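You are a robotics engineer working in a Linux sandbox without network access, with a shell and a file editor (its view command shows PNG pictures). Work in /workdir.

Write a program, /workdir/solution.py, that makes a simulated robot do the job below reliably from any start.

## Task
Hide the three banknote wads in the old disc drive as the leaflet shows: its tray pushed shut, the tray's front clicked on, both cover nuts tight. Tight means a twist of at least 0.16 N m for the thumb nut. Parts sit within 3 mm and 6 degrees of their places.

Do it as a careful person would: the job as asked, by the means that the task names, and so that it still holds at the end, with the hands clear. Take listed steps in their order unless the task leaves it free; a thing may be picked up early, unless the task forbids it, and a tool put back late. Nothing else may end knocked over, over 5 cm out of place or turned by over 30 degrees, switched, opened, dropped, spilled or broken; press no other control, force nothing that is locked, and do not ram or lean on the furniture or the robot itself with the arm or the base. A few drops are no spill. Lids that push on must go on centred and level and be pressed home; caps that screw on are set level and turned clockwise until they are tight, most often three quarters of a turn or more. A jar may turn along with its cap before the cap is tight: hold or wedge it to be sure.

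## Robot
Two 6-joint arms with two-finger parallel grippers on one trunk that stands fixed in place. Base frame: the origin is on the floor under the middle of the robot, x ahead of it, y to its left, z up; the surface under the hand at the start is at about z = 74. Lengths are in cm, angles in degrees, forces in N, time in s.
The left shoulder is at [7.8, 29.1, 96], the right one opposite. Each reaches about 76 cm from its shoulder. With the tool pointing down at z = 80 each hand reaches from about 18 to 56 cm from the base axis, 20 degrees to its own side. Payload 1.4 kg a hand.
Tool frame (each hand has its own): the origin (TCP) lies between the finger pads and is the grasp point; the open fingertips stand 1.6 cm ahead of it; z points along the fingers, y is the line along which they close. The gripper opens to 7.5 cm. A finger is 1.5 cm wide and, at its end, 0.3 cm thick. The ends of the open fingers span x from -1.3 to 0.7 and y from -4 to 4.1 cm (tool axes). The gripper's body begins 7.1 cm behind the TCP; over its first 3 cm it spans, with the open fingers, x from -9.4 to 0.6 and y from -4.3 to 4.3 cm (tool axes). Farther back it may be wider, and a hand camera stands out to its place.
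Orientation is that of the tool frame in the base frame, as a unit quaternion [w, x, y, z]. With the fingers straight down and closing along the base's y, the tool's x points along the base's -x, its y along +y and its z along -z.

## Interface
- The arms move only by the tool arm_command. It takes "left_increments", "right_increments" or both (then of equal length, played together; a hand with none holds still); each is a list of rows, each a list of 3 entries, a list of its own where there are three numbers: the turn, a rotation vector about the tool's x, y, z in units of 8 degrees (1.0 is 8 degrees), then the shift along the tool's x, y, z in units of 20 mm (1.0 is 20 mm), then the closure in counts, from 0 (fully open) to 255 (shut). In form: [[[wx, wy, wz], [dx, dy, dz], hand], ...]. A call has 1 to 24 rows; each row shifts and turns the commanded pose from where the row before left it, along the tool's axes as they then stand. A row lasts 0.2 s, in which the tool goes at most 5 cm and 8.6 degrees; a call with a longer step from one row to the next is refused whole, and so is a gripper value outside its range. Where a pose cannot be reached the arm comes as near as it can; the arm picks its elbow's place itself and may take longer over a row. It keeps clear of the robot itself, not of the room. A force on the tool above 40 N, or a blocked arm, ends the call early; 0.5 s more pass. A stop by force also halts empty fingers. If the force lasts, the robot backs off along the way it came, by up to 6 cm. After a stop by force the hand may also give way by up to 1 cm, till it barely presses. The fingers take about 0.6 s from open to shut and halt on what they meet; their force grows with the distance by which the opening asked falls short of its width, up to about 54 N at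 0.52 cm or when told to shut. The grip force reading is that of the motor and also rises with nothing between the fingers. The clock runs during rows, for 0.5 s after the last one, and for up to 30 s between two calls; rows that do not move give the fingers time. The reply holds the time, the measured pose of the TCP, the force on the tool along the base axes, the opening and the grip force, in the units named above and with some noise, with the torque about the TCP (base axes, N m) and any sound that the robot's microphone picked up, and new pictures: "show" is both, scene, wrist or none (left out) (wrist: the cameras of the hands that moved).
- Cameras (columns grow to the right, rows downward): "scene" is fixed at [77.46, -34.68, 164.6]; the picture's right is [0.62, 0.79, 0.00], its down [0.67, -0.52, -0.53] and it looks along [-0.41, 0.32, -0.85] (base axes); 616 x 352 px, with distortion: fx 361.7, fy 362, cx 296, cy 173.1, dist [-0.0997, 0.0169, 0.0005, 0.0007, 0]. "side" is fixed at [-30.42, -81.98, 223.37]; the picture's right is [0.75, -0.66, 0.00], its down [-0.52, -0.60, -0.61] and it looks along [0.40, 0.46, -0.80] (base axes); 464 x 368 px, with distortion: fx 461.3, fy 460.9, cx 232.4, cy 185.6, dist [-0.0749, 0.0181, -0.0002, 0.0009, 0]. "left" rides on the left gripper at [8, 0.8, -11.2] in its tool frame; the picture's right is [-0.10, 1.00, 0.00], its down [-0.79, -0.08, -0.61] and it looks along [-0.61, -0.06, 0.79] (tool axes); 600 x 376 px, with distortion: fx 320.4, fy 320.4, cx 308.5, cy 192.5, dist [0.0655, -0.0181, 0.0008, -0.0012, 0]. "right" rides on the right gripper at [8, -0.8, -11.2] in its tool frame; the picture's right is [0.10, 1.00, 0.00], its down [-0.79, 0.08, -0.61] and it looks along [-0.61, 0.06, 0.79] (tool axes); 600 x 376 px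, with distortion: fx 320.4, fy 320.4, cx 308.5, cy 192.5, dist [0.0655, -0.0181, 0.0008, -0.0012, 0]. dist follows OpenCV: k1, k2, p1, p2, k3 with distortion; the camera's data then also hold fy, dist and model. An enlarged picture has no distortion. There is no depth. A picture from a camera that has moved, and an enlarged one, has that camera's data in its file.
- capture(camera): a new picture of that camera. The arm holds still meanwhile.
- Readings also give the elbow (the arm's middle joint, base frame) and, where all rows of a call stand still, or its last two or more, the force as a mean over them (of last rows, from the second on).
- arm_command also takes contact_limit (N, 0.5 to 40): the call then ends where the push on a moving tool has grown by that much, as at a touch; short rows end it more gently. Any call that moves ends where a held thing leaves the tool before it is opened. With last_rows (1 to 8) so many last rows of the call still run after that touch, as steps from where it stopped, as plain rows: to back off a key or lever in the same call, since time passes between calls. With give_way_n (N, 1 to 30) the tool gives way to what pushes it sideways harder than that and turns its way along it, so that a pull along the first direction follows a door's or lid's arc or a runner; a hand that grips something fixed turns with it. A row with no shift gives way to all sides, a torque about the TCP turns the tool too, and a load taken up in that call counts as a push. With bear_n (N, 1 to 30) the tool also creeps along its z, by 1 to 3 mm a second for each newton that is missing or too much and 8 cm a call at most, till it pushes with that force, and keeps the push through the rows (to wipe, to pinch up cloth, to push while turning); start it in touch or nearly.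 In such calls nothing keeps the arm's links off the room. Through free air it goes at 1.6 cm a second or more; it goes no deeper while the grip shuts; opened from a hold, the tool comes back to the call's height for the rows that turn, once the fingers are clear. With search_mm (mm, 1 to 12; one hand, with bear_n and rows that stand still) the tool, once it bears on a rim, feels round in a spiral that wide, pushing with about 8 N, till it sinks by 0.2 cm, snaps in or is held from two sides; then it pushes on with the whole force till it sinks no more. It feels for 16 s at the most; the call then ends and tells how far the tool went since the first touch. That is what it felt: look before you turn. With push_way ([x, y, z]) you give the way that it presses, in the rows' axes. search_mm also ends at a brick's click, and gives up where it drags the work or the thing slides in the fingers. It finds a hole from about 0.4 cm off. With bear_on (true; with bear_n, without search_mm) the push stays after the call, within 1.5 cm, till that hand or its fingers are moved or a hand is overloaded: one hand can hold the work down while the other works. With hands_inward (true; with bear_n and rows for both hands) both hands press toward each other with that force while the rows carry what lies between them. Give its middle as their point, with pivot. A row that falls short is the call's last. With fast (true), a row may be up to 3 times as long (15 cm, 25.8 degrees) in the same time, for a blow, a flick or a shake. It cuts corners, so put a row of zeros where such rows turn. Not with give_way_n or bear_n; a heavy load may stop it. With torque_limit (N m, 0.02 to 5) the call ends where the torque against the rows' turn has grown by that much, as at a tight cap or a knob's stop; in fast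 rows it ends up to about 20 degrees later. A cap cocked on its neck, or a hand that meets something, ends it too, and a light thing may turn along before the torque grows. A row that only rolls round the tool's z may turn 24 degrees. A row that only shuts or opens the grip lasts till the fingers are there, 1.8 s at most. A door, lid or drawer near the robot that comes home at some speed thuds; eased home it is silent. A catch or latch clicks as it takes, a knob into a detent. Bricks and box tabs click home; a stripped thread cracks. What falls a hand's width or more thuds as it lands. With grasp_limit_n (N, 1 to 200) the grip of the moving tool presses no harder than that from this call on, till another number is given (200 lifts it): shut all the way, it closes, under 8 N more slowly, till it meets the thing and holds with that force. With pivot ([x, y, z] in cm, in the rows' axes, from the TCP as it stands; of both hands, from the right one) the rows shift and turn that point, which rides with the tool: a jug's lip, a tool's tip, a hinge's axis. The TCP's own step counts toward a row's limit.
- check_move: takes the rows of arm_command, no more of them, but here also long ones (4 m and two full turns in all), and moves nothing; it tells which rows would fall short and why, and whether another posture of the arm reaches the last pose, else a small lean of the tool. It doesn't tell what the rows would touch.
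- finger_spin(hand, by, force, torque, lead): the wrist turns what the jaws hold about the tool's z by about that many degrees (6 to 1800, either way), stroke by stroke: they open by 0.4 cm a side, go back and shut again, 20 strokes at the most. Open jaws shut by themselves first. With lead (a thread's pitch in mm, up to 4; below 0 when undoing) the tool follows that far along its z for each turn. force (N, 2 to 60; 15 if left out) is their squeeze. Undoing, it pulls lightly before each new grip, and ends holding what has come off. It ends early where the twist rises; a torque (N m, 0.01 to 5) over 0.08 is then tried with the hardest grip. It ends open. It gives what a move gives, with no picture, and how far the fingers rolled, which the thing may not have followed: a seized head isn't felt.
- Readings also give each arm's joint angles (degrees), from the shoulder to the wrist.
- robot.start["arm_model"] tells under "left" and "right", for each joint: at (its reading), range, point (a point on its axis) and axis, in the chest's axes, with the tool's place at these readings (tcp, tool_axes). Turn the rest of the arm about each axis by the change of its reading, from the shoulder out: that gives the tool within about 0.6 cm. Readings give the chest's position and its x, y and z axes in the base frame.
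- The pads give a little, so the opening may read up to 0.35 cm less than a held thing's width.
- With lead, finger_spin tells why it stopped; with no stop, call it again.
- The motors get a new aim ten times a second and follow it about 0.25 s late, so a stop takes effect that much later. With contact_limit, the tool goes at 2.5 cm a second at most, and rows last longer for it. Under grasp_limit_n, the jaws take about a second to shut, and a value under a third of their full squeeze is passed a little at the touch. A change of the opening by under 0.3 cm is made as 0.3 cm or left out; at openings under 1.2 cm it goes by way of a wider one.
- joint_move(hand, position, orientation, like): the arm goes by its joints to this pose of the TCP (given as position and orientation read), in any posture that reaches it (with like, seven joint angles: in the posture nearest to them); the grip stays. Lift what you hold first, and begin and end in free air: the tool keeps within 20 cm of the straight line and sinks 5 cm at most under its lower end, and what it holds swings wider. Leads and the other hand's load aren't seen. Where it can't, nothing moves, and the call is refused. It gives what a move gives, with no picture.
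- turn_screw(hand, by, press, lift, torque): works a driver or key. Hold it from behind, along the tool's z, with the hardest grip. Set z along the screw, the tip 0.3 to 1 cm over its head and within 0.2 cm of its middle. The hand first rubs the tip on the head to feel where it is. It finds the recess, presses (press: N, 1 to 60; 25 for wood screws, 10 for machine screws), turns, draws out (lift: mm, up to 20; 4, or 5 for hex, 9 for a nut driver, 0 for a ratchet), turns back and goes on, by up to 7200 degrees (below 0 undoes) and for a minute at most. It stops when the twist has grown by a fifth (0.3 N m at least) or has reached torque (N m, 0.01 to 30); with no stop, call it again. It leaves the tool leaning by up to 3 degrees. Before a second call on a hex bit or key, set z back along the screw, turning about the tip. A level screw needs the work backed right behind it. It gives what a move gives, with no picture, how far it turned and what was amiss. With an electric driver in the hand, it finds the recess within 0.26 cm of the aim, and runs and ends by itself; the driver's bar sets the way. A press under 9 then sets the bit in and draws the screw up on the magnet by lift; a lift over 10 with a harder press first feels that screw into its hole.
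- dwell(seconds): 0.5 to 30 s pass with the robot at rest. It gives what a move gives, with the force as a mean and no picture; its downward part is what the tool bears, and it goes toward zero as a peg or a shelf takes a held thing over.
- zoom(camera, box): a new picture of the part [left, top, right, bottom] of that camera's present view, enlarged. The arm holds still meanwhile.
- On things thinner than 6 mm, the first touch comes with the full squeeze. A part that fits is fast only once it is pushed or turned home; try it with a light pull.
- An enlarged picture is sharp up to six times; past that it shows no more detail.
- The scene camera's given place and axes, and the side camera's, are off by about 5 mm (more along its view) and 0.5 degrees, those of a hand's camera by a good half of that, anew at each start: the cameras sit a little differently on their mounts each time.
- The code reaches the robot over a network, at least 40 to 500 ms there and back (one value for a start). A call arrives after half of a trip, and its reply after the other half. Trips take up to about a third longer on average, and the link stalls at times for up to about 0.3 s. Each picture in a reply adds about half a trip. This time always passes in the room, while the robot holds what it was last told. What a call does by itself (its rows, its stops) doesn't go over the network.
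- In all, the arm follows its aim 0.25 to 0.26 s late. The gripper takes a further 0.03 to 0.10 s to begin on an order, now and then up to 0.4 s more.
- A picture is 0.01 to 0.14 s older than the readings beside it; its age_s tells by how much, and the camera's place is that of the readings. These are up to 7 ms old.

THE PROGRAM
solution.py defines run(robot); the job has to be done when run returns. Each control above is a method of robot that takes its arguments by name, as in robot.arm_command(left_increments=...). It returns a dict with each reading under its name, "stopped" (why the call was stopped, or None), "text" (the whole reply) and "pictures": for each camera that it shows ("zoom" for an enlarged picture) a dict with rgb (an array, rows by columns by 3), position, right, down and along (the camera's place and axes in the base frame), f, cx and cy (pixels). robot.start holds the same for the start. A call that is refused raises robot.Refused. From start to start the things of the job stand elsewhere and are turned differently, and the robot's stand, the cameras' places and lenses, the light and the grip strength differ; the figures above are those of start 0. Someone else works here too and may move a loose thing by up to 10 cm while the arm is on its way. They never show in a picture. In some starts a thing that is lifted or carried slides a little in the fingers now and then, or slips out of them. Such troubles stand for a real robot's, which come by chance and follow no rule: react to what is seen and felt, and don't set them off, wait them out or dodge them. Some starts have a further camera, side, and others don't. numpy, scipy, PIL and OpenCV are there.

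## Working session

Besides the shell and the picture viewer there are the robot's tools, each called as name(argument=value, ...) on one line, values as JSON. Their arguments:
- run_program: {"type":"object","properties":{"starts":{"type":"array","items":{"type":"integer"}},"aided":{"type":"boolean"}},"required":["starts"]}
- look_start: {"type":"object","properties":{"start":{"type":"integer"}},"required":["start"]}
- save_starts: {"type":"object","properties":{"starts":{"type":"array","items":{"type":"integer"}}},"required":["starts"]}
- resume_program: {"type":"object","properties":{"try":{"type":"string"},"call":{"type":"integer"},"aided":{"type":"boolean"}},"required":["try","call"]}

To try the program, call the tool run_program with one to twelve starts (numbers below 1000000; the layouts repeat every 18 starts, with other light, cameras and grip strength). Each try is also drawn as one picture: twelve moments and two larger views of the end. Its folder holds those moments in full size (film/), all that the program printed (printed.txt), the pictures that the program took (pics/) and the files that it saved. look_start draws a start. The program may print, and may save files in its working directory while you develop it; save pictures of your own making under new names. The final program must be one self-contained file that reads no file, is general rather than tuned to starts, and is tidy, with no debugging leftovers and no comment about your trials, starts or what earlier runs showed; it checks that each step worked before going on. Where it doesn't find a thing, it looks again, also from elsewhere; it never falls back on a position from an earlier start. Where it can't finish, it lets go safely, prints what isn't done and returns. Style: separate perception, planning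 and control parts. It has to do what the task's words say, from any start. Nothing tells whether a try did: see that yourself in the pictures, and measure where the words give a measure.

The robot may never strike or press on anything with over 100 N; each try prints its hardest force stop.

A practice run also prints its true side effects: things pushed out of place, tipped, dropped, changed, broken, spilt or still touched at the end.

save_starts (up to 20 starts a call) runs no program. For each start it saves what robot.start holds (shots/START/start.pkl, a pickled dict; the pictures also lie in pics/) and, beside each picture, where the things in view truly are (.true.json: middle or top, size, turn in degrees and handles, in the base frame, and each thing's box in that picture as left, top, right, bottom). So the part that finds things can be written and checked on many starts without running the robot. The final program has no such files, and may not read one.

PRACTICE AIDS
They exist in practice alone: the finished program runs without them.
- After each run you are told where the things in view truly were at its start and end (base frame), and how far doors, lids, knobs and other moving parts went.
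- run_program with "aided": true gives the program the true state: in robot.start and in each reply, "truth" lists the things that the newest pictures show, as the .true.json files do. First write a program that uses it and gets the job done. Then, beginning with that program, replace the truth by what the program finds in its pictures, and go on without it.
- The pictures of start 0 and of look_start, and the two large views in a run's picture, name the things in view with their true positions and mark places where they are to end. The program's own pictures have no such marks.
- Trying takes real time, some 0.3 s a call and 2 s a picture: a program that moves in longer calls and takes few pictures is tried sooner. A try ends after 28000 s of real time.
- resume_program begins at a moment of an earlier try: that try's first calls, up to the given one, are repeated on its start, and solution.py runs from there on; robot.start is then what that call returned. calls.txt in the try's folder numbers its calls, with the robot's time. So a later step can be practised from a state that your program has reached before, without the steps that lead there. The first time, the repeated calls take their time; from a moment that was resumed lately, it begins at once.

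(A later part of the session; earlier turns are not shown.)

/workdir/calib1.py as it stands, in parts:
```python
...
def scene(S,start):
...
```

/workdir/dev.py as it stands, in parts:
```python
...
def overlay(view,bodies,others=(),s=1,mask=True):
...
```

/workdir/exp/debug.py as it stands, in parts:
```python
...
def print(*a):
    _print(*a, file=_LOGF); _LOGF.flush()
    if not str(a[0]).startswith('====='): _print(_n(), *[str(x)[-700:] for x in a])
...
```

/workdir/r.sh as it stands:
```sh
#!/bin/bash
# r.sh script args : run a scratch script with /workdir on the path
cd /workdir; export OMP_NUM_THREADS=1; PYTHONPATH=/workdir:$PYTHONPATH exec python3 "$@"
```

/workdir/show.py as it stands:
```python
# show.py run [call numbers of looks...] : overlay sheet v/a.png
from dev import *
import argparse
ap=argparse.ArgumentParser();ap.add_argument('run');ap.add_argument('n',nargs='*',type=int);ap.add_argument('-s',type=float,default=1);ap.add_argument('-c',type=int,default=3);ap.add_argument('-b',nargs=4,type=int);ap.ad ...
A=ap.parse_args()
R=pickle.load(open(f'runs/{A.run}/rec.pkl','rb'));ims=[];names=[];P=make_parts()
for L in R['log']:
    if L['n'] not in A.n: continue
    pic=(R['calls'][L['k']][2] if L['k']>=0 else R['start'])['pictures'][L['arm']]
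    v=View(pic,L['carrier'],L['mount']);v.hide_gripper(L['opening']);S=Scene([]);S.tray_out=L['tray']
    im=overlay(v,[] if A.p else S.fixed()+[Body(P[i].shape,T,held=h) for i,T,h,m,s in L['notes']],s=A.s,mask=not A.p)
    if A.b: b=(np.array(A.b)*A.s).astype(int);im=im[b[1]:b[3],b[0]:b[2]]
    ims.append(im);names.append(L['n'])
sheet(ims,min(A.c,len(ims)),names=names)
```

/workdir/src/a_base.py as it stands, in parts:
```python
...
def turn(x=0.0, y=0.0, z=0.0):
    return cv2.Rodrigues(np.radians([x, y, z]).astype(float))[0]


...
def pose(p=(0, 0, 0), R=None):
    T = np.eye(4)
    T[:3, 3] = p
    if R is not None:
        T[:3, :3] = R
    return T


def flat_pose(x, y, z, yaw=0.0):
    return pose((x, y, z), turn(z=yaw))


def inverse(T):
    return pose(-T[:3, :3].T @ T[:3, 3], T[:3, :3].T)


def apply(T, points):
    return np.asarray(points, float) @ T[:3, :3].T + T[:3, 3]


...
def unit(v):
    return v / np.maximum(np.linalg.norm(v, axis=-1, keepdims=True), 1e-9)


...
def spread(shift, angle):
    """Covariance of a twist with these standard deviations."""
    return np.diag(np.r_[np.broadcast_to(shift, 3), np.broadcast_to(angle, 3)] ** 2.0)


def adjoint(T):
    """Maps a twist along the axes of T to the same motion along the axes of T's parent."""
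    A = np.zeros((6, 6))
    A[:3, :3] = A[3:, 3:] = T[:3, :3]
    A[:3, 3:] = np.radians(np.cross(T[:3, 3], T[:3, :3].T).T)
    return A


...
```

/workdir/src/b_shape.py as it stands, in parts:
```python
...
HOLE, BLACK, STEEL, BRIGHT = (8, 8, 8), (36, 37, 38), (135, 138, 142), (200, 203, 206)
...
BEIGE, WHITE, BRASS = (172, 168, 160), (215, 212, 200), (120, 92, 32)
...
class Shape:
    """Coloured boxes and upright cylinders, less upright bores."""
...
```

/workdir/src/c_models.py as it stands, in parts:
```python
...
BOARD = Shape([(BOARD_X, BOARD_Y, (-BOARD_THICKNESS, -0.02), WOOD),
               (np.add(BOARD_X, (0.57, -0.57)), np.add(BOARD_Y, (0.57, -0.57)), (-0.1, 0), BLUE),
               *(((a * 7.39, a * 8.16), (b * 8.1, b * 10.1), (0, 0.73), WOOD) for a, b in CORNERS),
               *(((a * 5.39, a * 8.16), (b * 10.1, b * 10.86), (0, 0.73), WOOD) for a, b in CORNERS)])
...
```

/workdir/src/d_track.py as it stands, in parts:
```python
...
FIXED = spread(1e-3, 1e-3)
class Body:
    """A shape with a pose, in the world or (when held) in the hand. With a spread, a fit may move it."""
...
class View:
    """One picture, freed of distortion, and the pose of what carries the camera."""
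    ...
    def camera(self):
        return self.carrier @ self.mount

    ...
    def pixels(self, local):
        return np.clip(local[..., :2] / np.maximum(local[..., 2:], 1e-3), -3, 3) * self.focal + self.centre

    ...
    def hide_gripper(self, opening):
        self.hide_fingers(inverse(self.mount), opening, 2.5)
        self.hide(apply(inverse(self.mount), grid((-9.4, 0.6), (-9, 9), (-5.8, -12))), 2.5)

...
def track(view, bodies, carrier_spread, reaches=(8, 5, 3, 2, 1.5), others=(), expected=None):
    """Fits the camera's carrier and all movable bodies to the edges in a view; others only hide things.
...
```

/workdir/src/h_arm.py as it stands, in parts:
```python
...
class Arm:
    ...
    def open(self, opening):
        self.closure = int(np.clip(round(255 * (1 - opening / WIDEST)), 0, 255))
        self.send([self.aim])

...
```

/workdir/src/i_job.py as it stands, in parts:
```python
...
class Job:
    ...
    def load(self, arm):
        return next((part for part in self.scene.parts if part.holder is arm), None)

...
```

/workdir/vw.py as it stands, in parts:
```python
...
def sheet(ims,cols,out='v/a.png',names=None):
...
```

View /workdir/v/a.png

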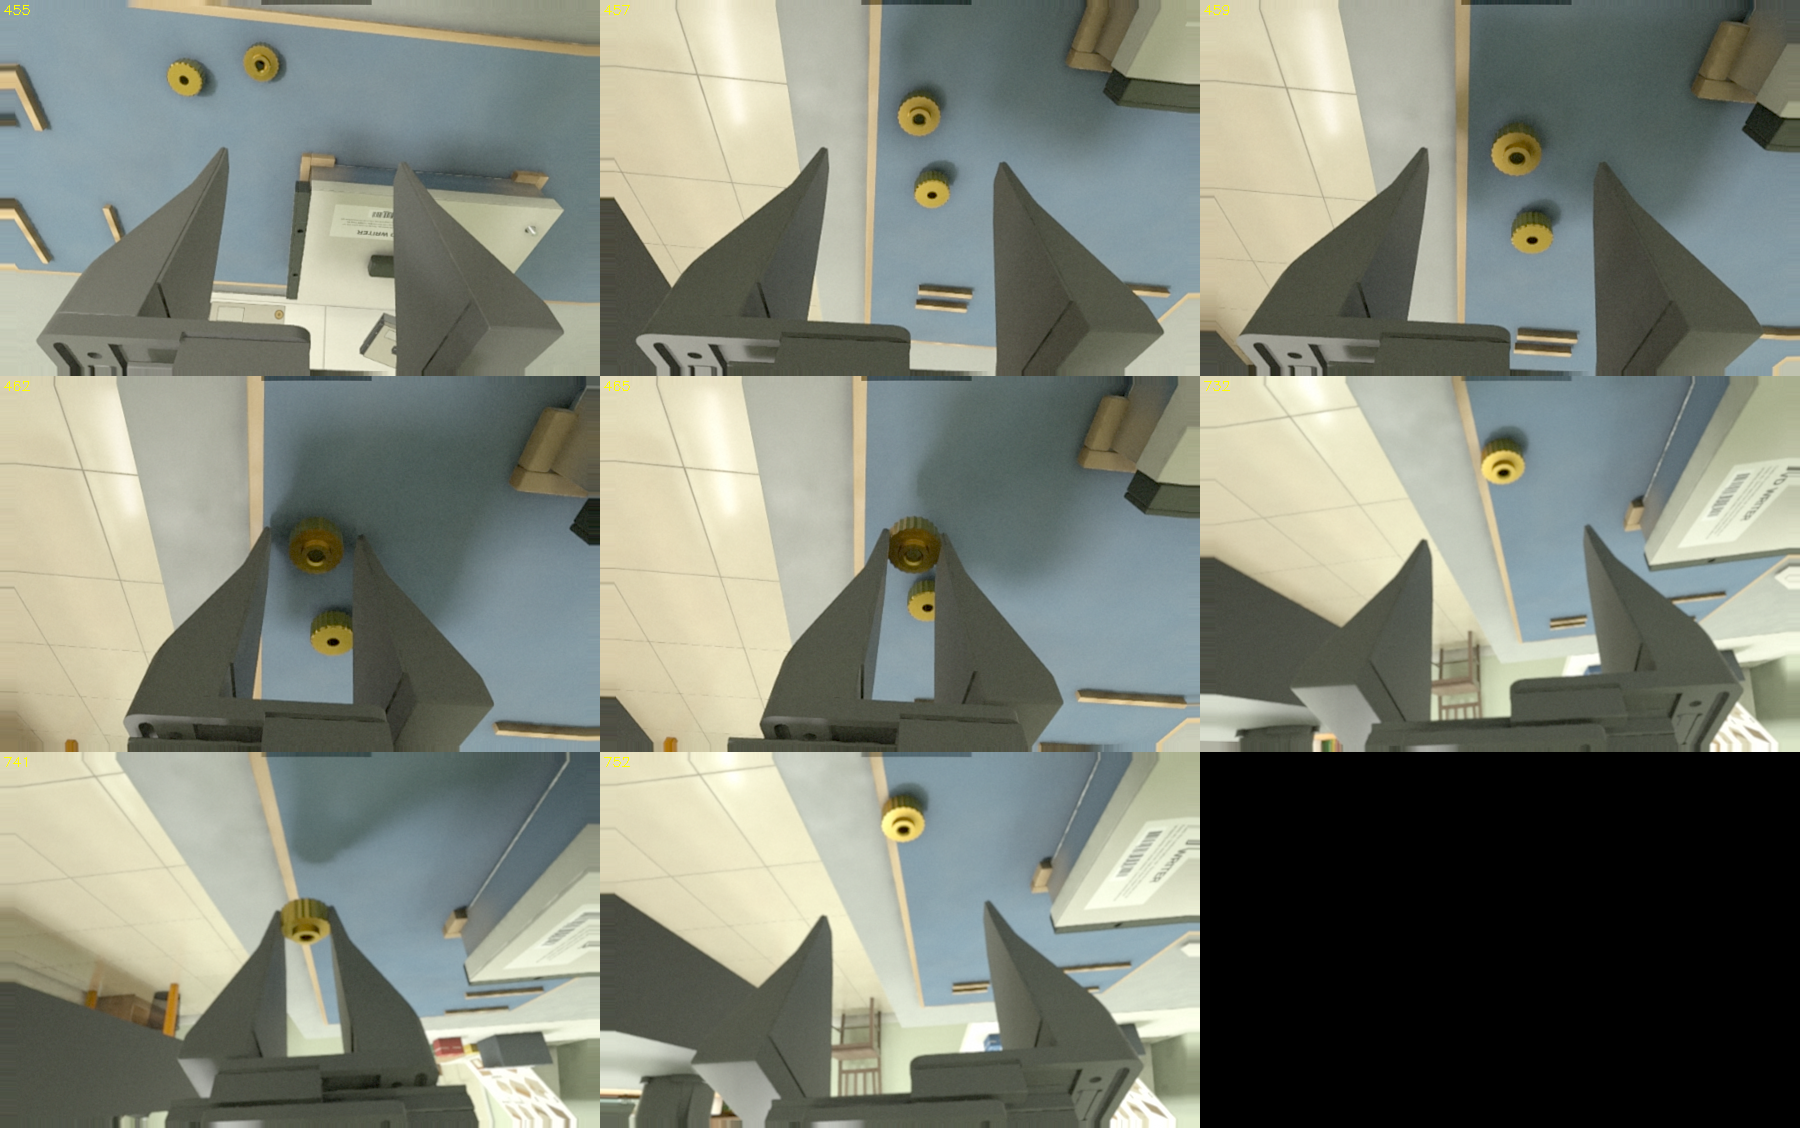

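```bash
cd /workdir && ls runs/042_start110 runs/042_start110/film; cat runs/042_start110/printed.txt; grep -il "nut" runs/042_start110/*.* ; tail -5 runs/042_start110/calls.txt
```

```text
runs/042_start110:
calls.txt
film
film.png
log.txt
pics
printed.txt
rec.pkl
solution.py

runs/042_start110/film:
00_0s.png
01_68s.png
02_121s.png
03_171s.png
04_267s.png
05_411s.png
06_624s.png
07_817s.png
08_1012s.png
09_1189s.png
10_1471s.png
11_1794s.png
357 snap
451 Starting over: stopped in row 13 (right hand): the held thing left the tool; the commanded pose is now the measured one
688 Starting over: the hand does not get where it should be
722 Starting over: stopped in row 5 (left hand): the held thing left the tool; the commanded pose is now the measured one
742 Starting over: stopped in row 5 (left hand): the held thing left the tool; the commanded pose is now the measured one
1148 end 1148 cpu 124 MB 405
runs/042_start110/log.txt
runs/042_start110/rec.pkl
runs/042_start110/solution.py
1144 1785.6 s arm_command
1145 1786.4 s arm_command
1146 1787.5 s arm_command
1147 1789.1 s arm_command
1148 1794.4 s arm_command
```

View /workdir/runs/042_start110/film.png

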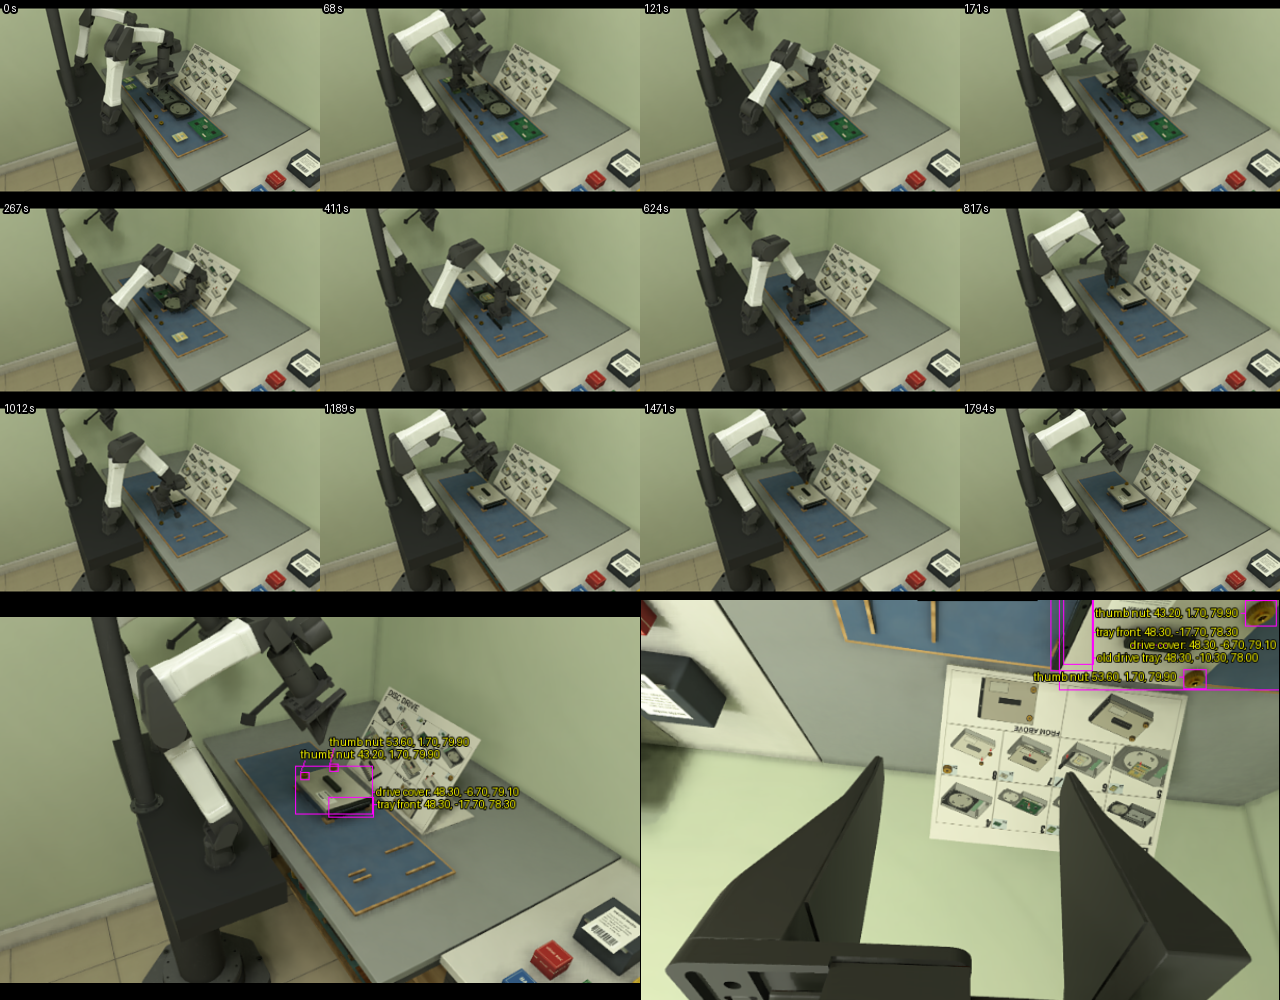

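```bash
cd /workdir && awk '$1>=517' runs/042_start110/log.txt | grep -v "round_up\|settle\|  look\| shut " | cut -c1-160 | head -120
```

```text
===== 0 finding the parts call 1 cpu 4
===== 1 first thick wad into its pocket call 5 cpu 67
===== 2 second thick wad into its pocket call 75 cpu 70
===== 3 circuit card onto its posts call 106 cpu 72
===== 5 slim wad into the tray call 204 cpu 75
===== 6 tray front clicked on call 234 cpu 77
===== 7 cover on call 361 cpu 84
===== 8 first nut tight call 437 cpu 88
Starting over: stopped in row 13 (right hand): the held thing left the tool; the commanded pose is now the measured one
===== 8 first nut tight call 452 cpu 89
 517    run_down thumb nut
 517      stroke thumb nut -> (<left p5 h-0 w2.3> 70 150) (0) 
 530      turn_against ([-5.33 8.45 6.57 y63.5 t175.0]) 0.15 -> False (1) twist 0.05
 536      turn_against ([-5.32 8.50 6.50 y63.5 t175.0]) 0.15 -> False (1) twist 0.06
 544      turn_against ([-5.32 8.52 6.44 y63.5 t175.0]) 0.15 -> False (1) twist 0.08
 550      turn_against ([-5.30 8.53 6.38 y63.5 t175.0]) 0.15 -> False (1) twist 0.08
 556      turn_against ([-5.28 8.53 6.32 y63.5 t175.0]) 0.15 -> False (1) twist 0.08
 565      turn_against ([-5.29 8.52 6.26 y63.5 t175.0]) 0.15 -> False (1) twist 0.05
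 572      turn_against ([-5.26 8.54 6.23 y63.5 t175.0]) 0.15 -> False (1) twist 0.06
 579      turn_against ([-5.26 8.55 6.17 y63.5 t175.0]) 0.15 -> False (1) twist 0.10
 585      turn_against ([-5.23 8.57 6.13 y63.5 t175.0]) 0.15 -> False (1) twist 0.01
 593      turn_against ([-5.20 8.60 6.11 y63.5 t175.0]) 0.15 -> False (1) twist 0.06
 600      turn_against ([-5.20 8.60 6.05 y63.5 t175.0]) 0.15 -> False (1) twist 0.04
 606      turn_against ([-5.23 8.57 5.99 y63.5 t175.0]) 0.15 -> False (1) twist 0.04
 612      turn_against ([-5.26 8.56 5.94 y63.5 t175.0]) 0.15 -> False (1) twist 0.05
 618      turn_against ([-5.26 8.57 5.91 y63.5 t175.0]) 0.15 -> False (1) twist 0.06
 625        STOPPED stopped in row 10 (left hand): the torque grew by the amount asked; the commanded pose is now the measured one
 625      turn_against ([-5.27 8.56 5.86 y63.5 t175.0]) 0.15 -> True (1) twist -0.03
 646      wring [-5.2   8.69  4.09] 0.36 -> 0.39 (15) twist 0.46
===== 9 second nut tight call 649 cpu 96
 649  screw_on thumb nut
 649    start_thread thumb nut
 649      fetch thumb nut
 649        transfer thumb nut -> (<right p25 h90 w2.3> [5.20 8.70 4.38 y-30.0 t0.0] True) (0) 
 649        pick thumb nut <right p25 h90 w2.3>
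 669        pick  -> True (20) 
 669      fetch  -> [5.20 8.70 4.38 y-30.0 t0.0] (20) 
 669      line_up thumb nut [5.20 8.70 4.38 y-30.0 t0.0]
Starting over: the hand does not get where it should be
 688  regroup 
===== 9 second nut tight call 689 cpu 99
 689  screw_on thumb nut
 689    start_thread thumb nut
 689      fetch thumb nut
 689        place_aside thumb nut -> [-13.00 -1.00 0.00 y-120.0 t0.0] (0) 
 689        set_down thumb nut [-13.00 -1.00 0.00 y-120.0 t0.0]
 704          lower [-13.25 -0.83 1.79 y-30.1 t157.0] 0 0.50 -> 0.21 (11) [-0.17  0.05 -0.21  0.19  0.32 -0.  ]
 704          release thumb nut
 705            SHORT ["right hand out of reach, approached as far as the arm can: row 1 (row 1: the arm can't take that pose from this posture; short by 0.0 cm
 707          find (View) thumb nut Scene [-12.82  -1.06] 12 5.50 -> True (0) ('[-13.13 -1.77 0.01 y-0.0 t0.0]', array([ 0.41, -1.42], dtype=float32))
 707        transfer thumb nut -> (<left p25 h30 w2.3> [5.20 8.70 4.38 y-30.0 t0.0] True) (0) 
 707        pick thumb nut <left p25 h30 w2.3>
 721        pick  -> True (14) 
 721      fetch  -> [5.20 8.70 4.38 y-30.0 t0.0] (32) 
 721      line_up thumb nut [5.20 8.70 4.38 y-30.0 t0.0]
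 722        STOPPED stopped in row 5 (left hand): the held thing left the tool; the commanded pose is now the measured one
Starting over: stopped in row 5 (left hand): the held thing left the tool; the commanded pose is now the measured one
 722  regroup 
===== 9 second nut tight call 723 cpu 106
 723  screw_on thumb nut
 723    recover thumb nut
 723      view_from [[-16.62 -14.05   0.  ] [-16.62  11.95   0.  ] [ -7.95 -14.05   0.  ] [ -7.95  11.95   0.  ]] [-21.94  -1.05  24.14] None
 727      view_from  -> View (4) 
 727      find (View) thumb nut Scene (-12.28 -1.05) (14 21) 5.50 -> True (0) ('[-16.68 -2.43 -0.42 y0.0 t2.9]', array([ 0.41, -1.42], dtype=float32))
 727    start_thread thumb nut
 727      fetch thumb nut
 727        transfer thumb nut -> (<left p25 h-90 w2.3> [5.20 8.70 4.38 y90.0 t0.0] True) (0) 
 727        pick thumb nut <left p25 h-90 w2.3>
 741        pick  -> True (14) 
 741      fetch  -> [5.20 8.70 4.38 y90.0 t0.0] (14) 
 741      line_up thumb nut [5.20 8.70 4.38 y90.0 t0.0]
 742        STOPPED stopped in row 5 (left hand): the held thing left the tool; the commanded pose is now the measured one
Starting over: stopped in row 5 (left hand): the held thing left the tool; the commanded pose is now the measured one
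 742  regroup 
===== 9 second nut tight call 743 cpu 108
 743  screw_on thumb nut
 743    recover thumb nut
 743      view_from [[-21.11 -15.7    0.  ] [-21.11  10.3    0.  ] [-12.45 -15.7    0.  ] [-12.45  10.3    0.  ]] [-26.44  -2.7   24.14] None
 747      view_from  -> View (4) 
 747      find (View) thumb nut Scene (-16.78 -2.70) (14 21) 5.50 -> True (0) ('[-17.41 -2.62 -0.00 y-0.0 t0.0]', array([ 0.41, -1.42], dtype=float32))
 747    start_thread thumb nut
 747      fetch thumb nut
 747        transfer thumb nut -> (<left p25 h-90 w2.3> [5.20 8.70 4.38 y90.0 t0.0] True) (0) 
 747        pick thumb nut <left p25 h-90 w2.3>
 764        pick  -> True (17) 
 764      fetch  -> [5.20 8.70 4.38 y90.0 t0.0] (17) 
 764      line_up thumb nut [5.20 8.70 4.38 y90.0 t0.0]
 780      try_thread thumb nut [5.20 8.70 4.38 y90.0 t0.0]
 786        lower [4.62 8.70 6.88 y0.0 t154.7] 0 0.06 -> 0.01 (6) [-0.04  0.04 -0.01  0.18 -0.18  0.01]
 796        is_tied  -> False (2) 
 796      try_thread  -> False (16) 
 796      fetch thumb nut
 796      fetch  -> [5.20 8.70 4.38 y90.0 t0.0] (0) 
 796      line_up thumb nut [5.17 8.73 4.38 y90.0 t0.0]
 813      try_thread thumb nut [5.17 8.73 4.38 y90.0 t0.0]
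 819        lower [4.57 8.72 6.89 y0.0 t154.7] 0 0.06 -> -0.03 (6) [ 0.    0.05  0.03  0.03 -0.2   0.02]
 829        is_tied  -> False (2) 
 829      try_thread  -> False (16) 
 829      fetch thumb nut
 829      fetch  -> [5.20 8.70 4.38 y90.0 t0.0] (0) 
 829      line_up thumb nut [5.20 8.64 4.38 y90.0 t0.0]
 836      try_thread thumb nut [5.20 8.64 4.38 y90.0 t0.0]
 841        lower [4.59 8.64 6.91 y0.0 t154.6] 0 0.06 -> -0.06 (5) [ 0.04 -0.04  0.06 -0.12 -0.35 -0.04]
 851        is_tied  -> False (2) 
 851      try_thread  -> False (15) 
 851      fetch thumb nut
 851      fetch  -> [5.20 8.70 4.38 y90.0 t0.0] (0) 
 851      line_up thumb nut [5.24 8.75 4.38 y90.0 t0.0]
 861      try_thread thumb nut [5.24 8.75 4.38 y90.0 t0.0]
 869        lower [4.61 8.75 6.91 y0.0 t154.5] 0 0.06 -> -0.09 (8) [-0.02 -0.06  0.09 -0.2  -0.36 -0.09]
 879        is_tied  -> False (2) 
 879      try_thread  -> False (18) 
 879      place_aside thumb nut -> [-13.00 27.00 0.00 y120.0 t0.0] (0) 
 879      set_down thumb nut [-13.00 27.00 0.00 y120.0 t0.0]
 890        lower [-13.55 26.68 1.88 y30.0 t154.5] 0 0.50 -> 0.01 (5) [-0.03  0.04 -0.01  0.01 -0.07  0.04]
 890        release thumb nut
 893      fetch thumb nut
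 893        transfer thumb nut -> (<left p25 h-60 w2.3> [5.20 8.70 4.38 y60.0 t0.0] True) (0) 
 893        pick thumb nut <left p25 h-60 w2.3>
 909        pick  -> True (16) 
```

```bash
cd /workdir && awk '$1>=900' runs/042_start110/log.txt | grep "try_thread  ->\|release\|run_down" ; A=$(awk '$1>=517 && $1<=646 && $2=="look"{print $1}' runs/042_start110/log.txt); B=$(awk '$1>=950 && $2=="look"{print $1}' runs/042_start110/log.txt); SRC=/workdir/old/src_ctx15a ./r.sh show.py 042_start110 484 $(echo $A | awk '{print $1,$2,$NF}') $(echo $B | awk '{print $(NF-8),$NF}') -c 3 -s 3 -p -b 200 80 400 240
```

```text
 968      try_thread  -> True (30) 
 968      release thumb nut
 970    run_down thumb nut
```

View /workdir/v/a.png

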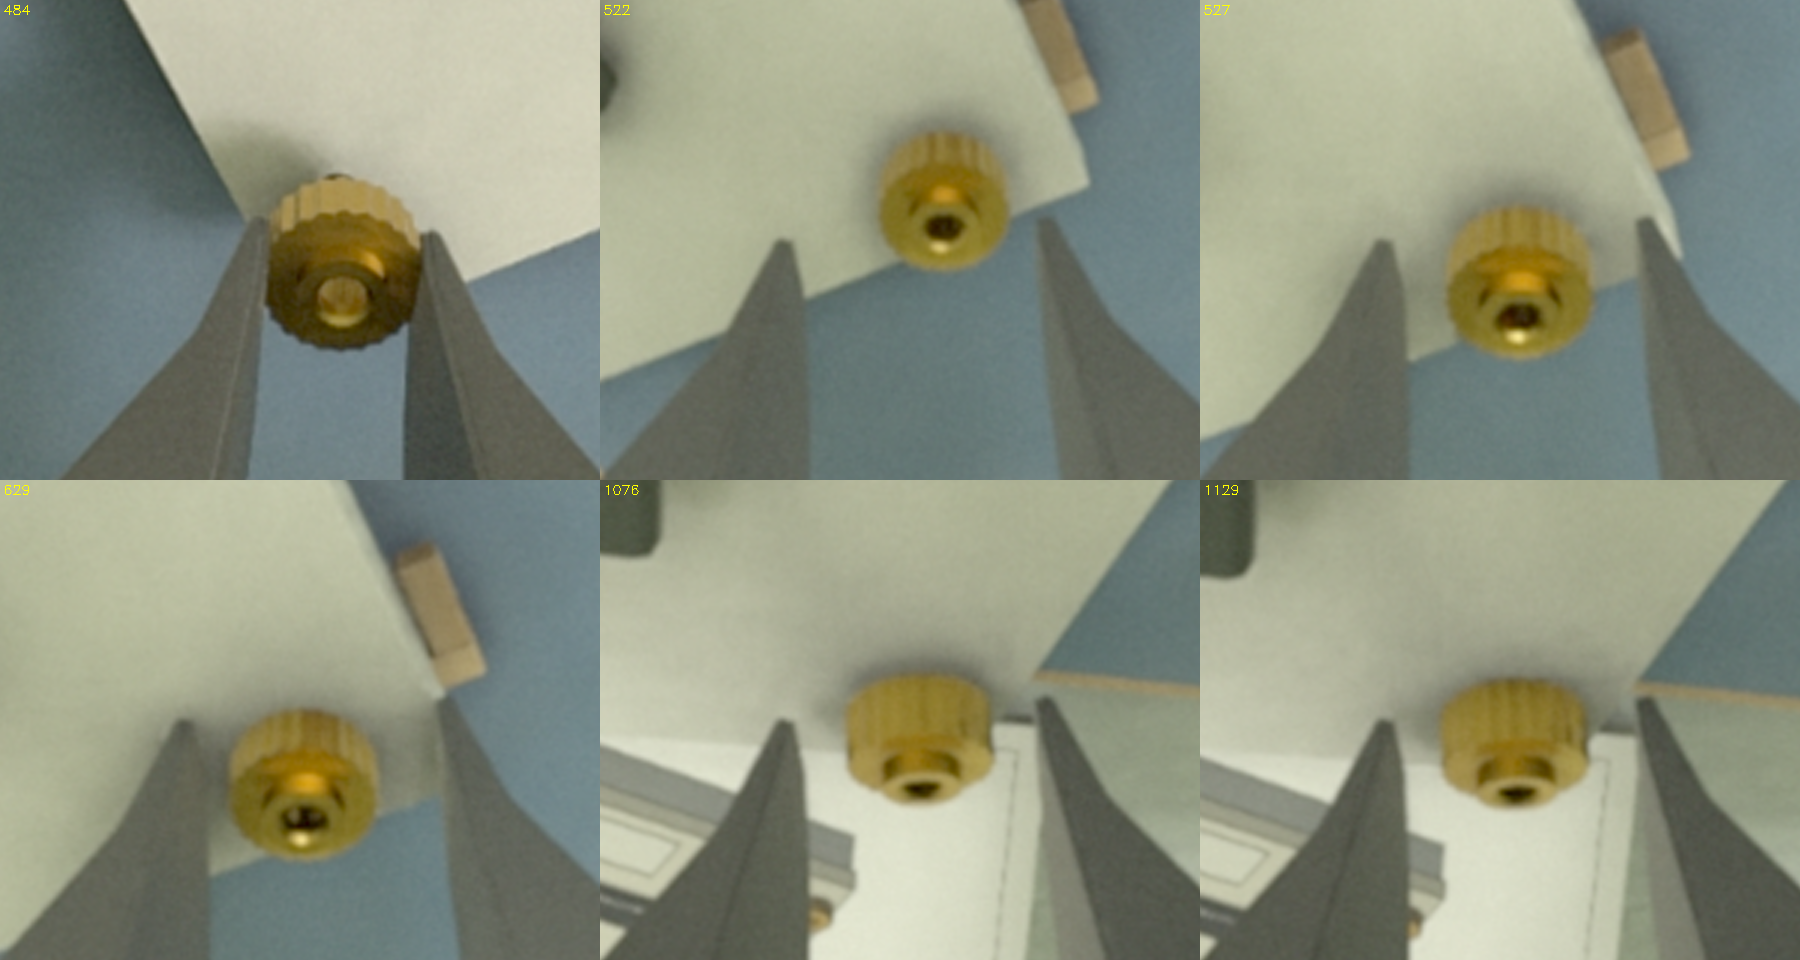

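```bash
cd /workdir
cat > t_nutdata.py <<'E'
# collects views of lying nuts: (run, n, picture, carrier, mount, opening, tray, notes, index)
from dev import *
import re
out=[];crops=[];names=[]
for path in sorted(glob.glob('runs/03[1-9]_*/rec.pkl')+glob.glob('runs/04*/rec.pkl')):
    run=path[5:-8]
    try: txt=open(f'runs/{run}/log.txt').read()
    except FileNotFoundError: continue
    drops=[int(m.group(1)) for m in re.finditer(r'(\d+)\s+recover thumb nut',txt)]
    if not drops and int(run.split('start')[1])%3: continue
    try: R=pickle.load(open(path,'rb'))
    except Exception as e: print(run,e);continue
    shown=set()
    for L in R['log']:
        for i,T,h,m,s in L['notes']:
            if i<6 or h or m<.5 or s<18 or T[2,3]>1: continue
            pic=(R['calls'][L['k']][2] if L['k']>=0 else R['start'])['pictures'][L['arm']]
            v=View(pic,L['carrier'],L['mount']);loc=apply(inverse(v.camera),T[:3,3]+(0,0,.8));d=np.linalg.norm(loc)
            last=max([x for x in drops if x<L['n']],default=None)
            out.append(dict(run=run,n=L['n'],pic=pic,carrier=L['carrier'],mount=L['mount'],opening=L['opening'],i=i,T=T,m=m,d=d,drop=last))
            if last and d<19 and (last,i) not in shown:
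                shown.add((last,i));x,y=v.pixels(loc).astype(int);im=np.pad(overlay(v,[],mask=False),((40,40),(40,40),(0,0)))[y:y+80,x:x+80]
                crops.append(cv2.resize(im,None,fx=2.5,fy=2.5,interpolation=cv2.INTER_CUBIC));names.append(f"{run[1:3]}_{run.split('start')[1]} {L['n']} n{i}")
    del R
rng=np.random.default_rng(0);out=[o for o in out if o['drop'] or rng.random()<.4]
pickle.dump(out,open('v/nutdata.pkl','wb'));print(len(out));sheet(crops,8,names=names)
E
time ./r.sh t_nutdata.py; ls v/seat*; cat /tmp/s43.txt /tmp/s42.txt
```

```text
398
v/seat_043_start114.pkl
v/seat_043_start115.pkl
v/seat_043_start116.pkl
v/seat_043_start117.pkl
042_start104 ('diverged', 199, 'arm_command', 'arm_command')
Starting over: stopped in row 5 (right hand): the held thing left the tool; the commanded pose is now the measured one
Starting over: the hand does not get where it should be
042_start109 ('diverged', 370, 'arm_command', 'arm_command')
042_start111 ('diverged', 254, 'arm_command', 'arm_command')
real	0m14.868s
user	0m9.724s
sys	0m2.894s
```

View /workdir/v/a.png

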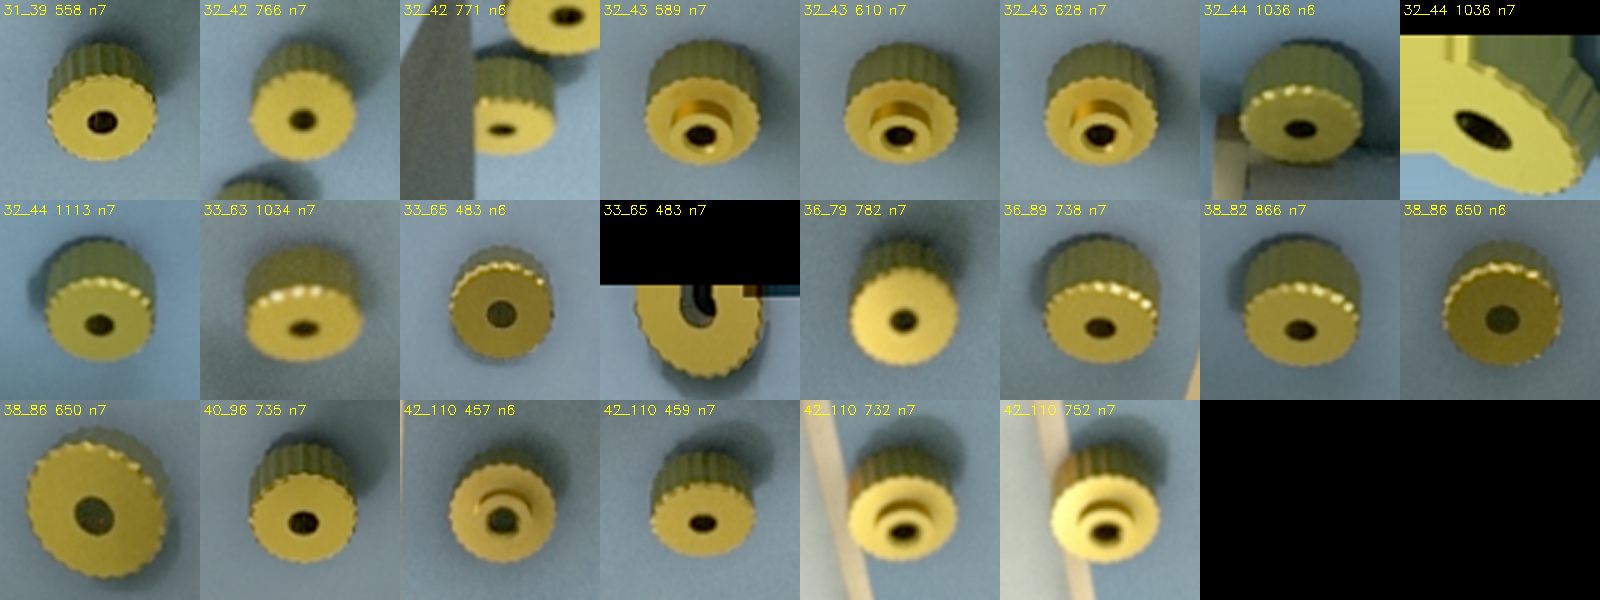

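```bash
cd /workdir && python3 - <<'E'
import json,glob
for f in glob.glob('shots/0/pics/*scene.true.json'):
    for t in json.load(open(f))['things']:
        if 'nut' in t['name']: print(t)
E
cat > t_nutup.py <<'E'
from dev import *
import dev
D=pickle.load(open('v/nutdata.pkl','rb'))
N2=Shape(cylinders=[(0,0,.62,(0,.4),BRASS),(0,0,1.16,(.4,1.39),BRASS),(0,0,.33,(1.46,1.47),BLACK),(0,0,.35,(-.01,0),BLACK)])
dev.NUT=N2
INV=pose((0,0,1.47),turn(y=180))
rows=[]
for o in D:
    v=View(o['pic'],o['carrier'],o['mount']);v.hide_gripper(o['opening'])
    inv=(o['run']=='032_start43' and o['n']>=585 and o['i']==7) or (o['run']=='042_start110' and ((o['i']==6 and o['n']>451) or o['n']>722))
    res=[]
    for rest in (np.eye(4),INV):
        best=None
        for dz in (0,-.4,.4):
            eye=v.camera[:3,3];c=o['T'][:3,3]+(0,0,.9);h=(rest@(0,0,.9,1))[2]+dz;p=eye+(c-eye)*(h-eye[2])/(c[2]-eye[2])
            T=flat_pose(p[0],p[1],0,0)@rest
            A=adjoint(pose(R=T[:3,:3].T))
            b=Body(N2,T,A@spread((1,1,.03),(.2,.2,.1))@A.T);track(v,[b],FIXED,(7,5,3,2,1.5),[Body(BOARD)])
            if best is None or b.evidence>best.evidence: best=b
        res.append(best)
    ang=np.degrees(np.arccos(unit(v.camera[:3,3]-o['T'][:3,3])[2]))
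    rows.append((inv,o['d'],ang,res[0].match,res[1].match,res[0].evidence-res[1].evidence,res[0].seen))
    if inv or rows[-1][5]<1: print(o['run'],o['n'],o['i'],np.array(rows[-1]))
A=np.array(rows)
for lo,hi in ((0,15),(15,20),(20,26),(26,34),(34,60)):
    for inv in (0,1):
        k=(A[:,0]==inv)&(A[:,1]>=lo)&(A[:,1]<hi)
        if k.any(): print(lo,hi,inv,k.sum(),np.percentile(A[k,5],[0,5,50,95,100]),np.median(A[k,3:5],axis=0))
E
time ./r.sh t_nutup.py
```

```text
{'name': 'thumb nut', 'centre': [29.3, -10.5, 75.5], 'size': [2.4, 2.3, 1.5], 'yaw': -90.0, 'tilt': 0, 'foot_top_z': [74.8, 76.3], 'box': [253, 172, 262, 181]}
{'name': 'thumb nut', 'centre': [30.8, -17.9, 75.5], 'size': [2.4, 2.3, 1.5], 'yaw': 38.0, 'tilt': 0, 'foot_top_z': [74.8, 76.3], 'box': [235, 190, 244, 199]}
032_start43 589 7 [ 1.   18.2  42.25  0.71  0.75 -1.68 34.2 ]
032_start43 591 7 [ 1.   15.44 54.18  0.66  0.83 -6.21 34.23]
032_start43 595 7 [ 1.   14.66 59.48  0.63  0.82 -6.17 38.86]
032_start43 610 7 [ 1.   18.05 43.39  0.73  0.78 -2.05 33.5 ]
032_start43 612 7 [ 1.   15.53 54.06  0.67  0.83 -5.66 33.98]
032_start43 615 7 [ 1.   14.75 59.42  0.64  0.83 -5.65 38.42]
032_start43 628 7 [ 1.   18.72 40.04  0.7   0.8  -3.16 33.72]
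032_start43 630 7 [ 1.   15.6  54.61  0.67  0.84 -6.25 34.34]
032_start43 634 7 [ 1.   14.74 59.99  0.6   0.84 -8.11 37.77]
036_start79 201 6 [ 0.   21.5  44.09  0.75  0.75  0.48 19.14]
036_start79 260 7 [ 0.   35.51 29.11  0.62  0.57  0.99 18.5 ]
040_start90 168 7 [ 0.   19.04 51.55  0.56  0.55  0.18 22.9 ]
042_start110 457 6 [ 1.   18.9  24.11  0.66  0.79 -3.87 32.3 ]
042_start110 459 6 [ 1.   15.57 28.64  0.63  0.79 -6.05 37.77]
042_start110 462 6 [ 1.   14.07 31.18  0.57  0.73 -6.23 41.18]
042_start110 732 7 [ 1.   18.89 41.51  0.74  0.86 -3.74 31.95]
042_start110 734 7 [ 1.   16.48 50.68  0.7   0.84 -5.07 33.51]
042_start110 737 7 [ 1.   15.51 56.48  0.64  0.84 -6.66 36.94]
042_start110 752 7 [ 1.   18.96 39.85  0.7   0.79 -2.64 32.22]
042_start110 754 7 [ 1.   16.56 50.62  0.7   0.83 -4.4  32.29]
042_start110 759 7 [ 1.   15.58 55.31  0.67  0.85 -5.65 34.55]
042_start110 893 7 [ 1.   17.24 47.15  0.71  0.79 -3.73 32.55]
042_start110 896 7 [ 1.   19.32 40.85  0.66  0.82 -4.75 31.3 ]
042_start110 898 7 [ 1.   16.45 50.48  0.7   0.82 -4.69 32.97]
042_start110 902 7 [ 1.   15.52 54.61  0.68  0.8  -4.56 33.79]
0 15 0 40 [ 3.34  4.51 13.06 20.78 22.4 ] [0.8  0.46]
0 15 1 4 [-8.11 -7.83 -6.2  -5.73 -5.65] [0.61 0.82]
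15 20 0 142 [ 0.18  4.21 10.02 14.86 21.62] [0.81 0.5 ]
15 20 1 18 [-6.66 -6.31 -4.63 -2.   -1.68] [0.69 0.82]
20 26 0 67 [ 0.48  1.96  5.71 13.11 14.09] [0.79 0.56]
26 34 0 96 [1.08 1.88 3.72 7.2  8.88] [0.8  0.62]
34 60 0 31 [0.99 1.38 2.11 3.33 3.38] [0.74 0.64]
real	0m28.997s
user	0m28.626s
sys	0m0.290s
```

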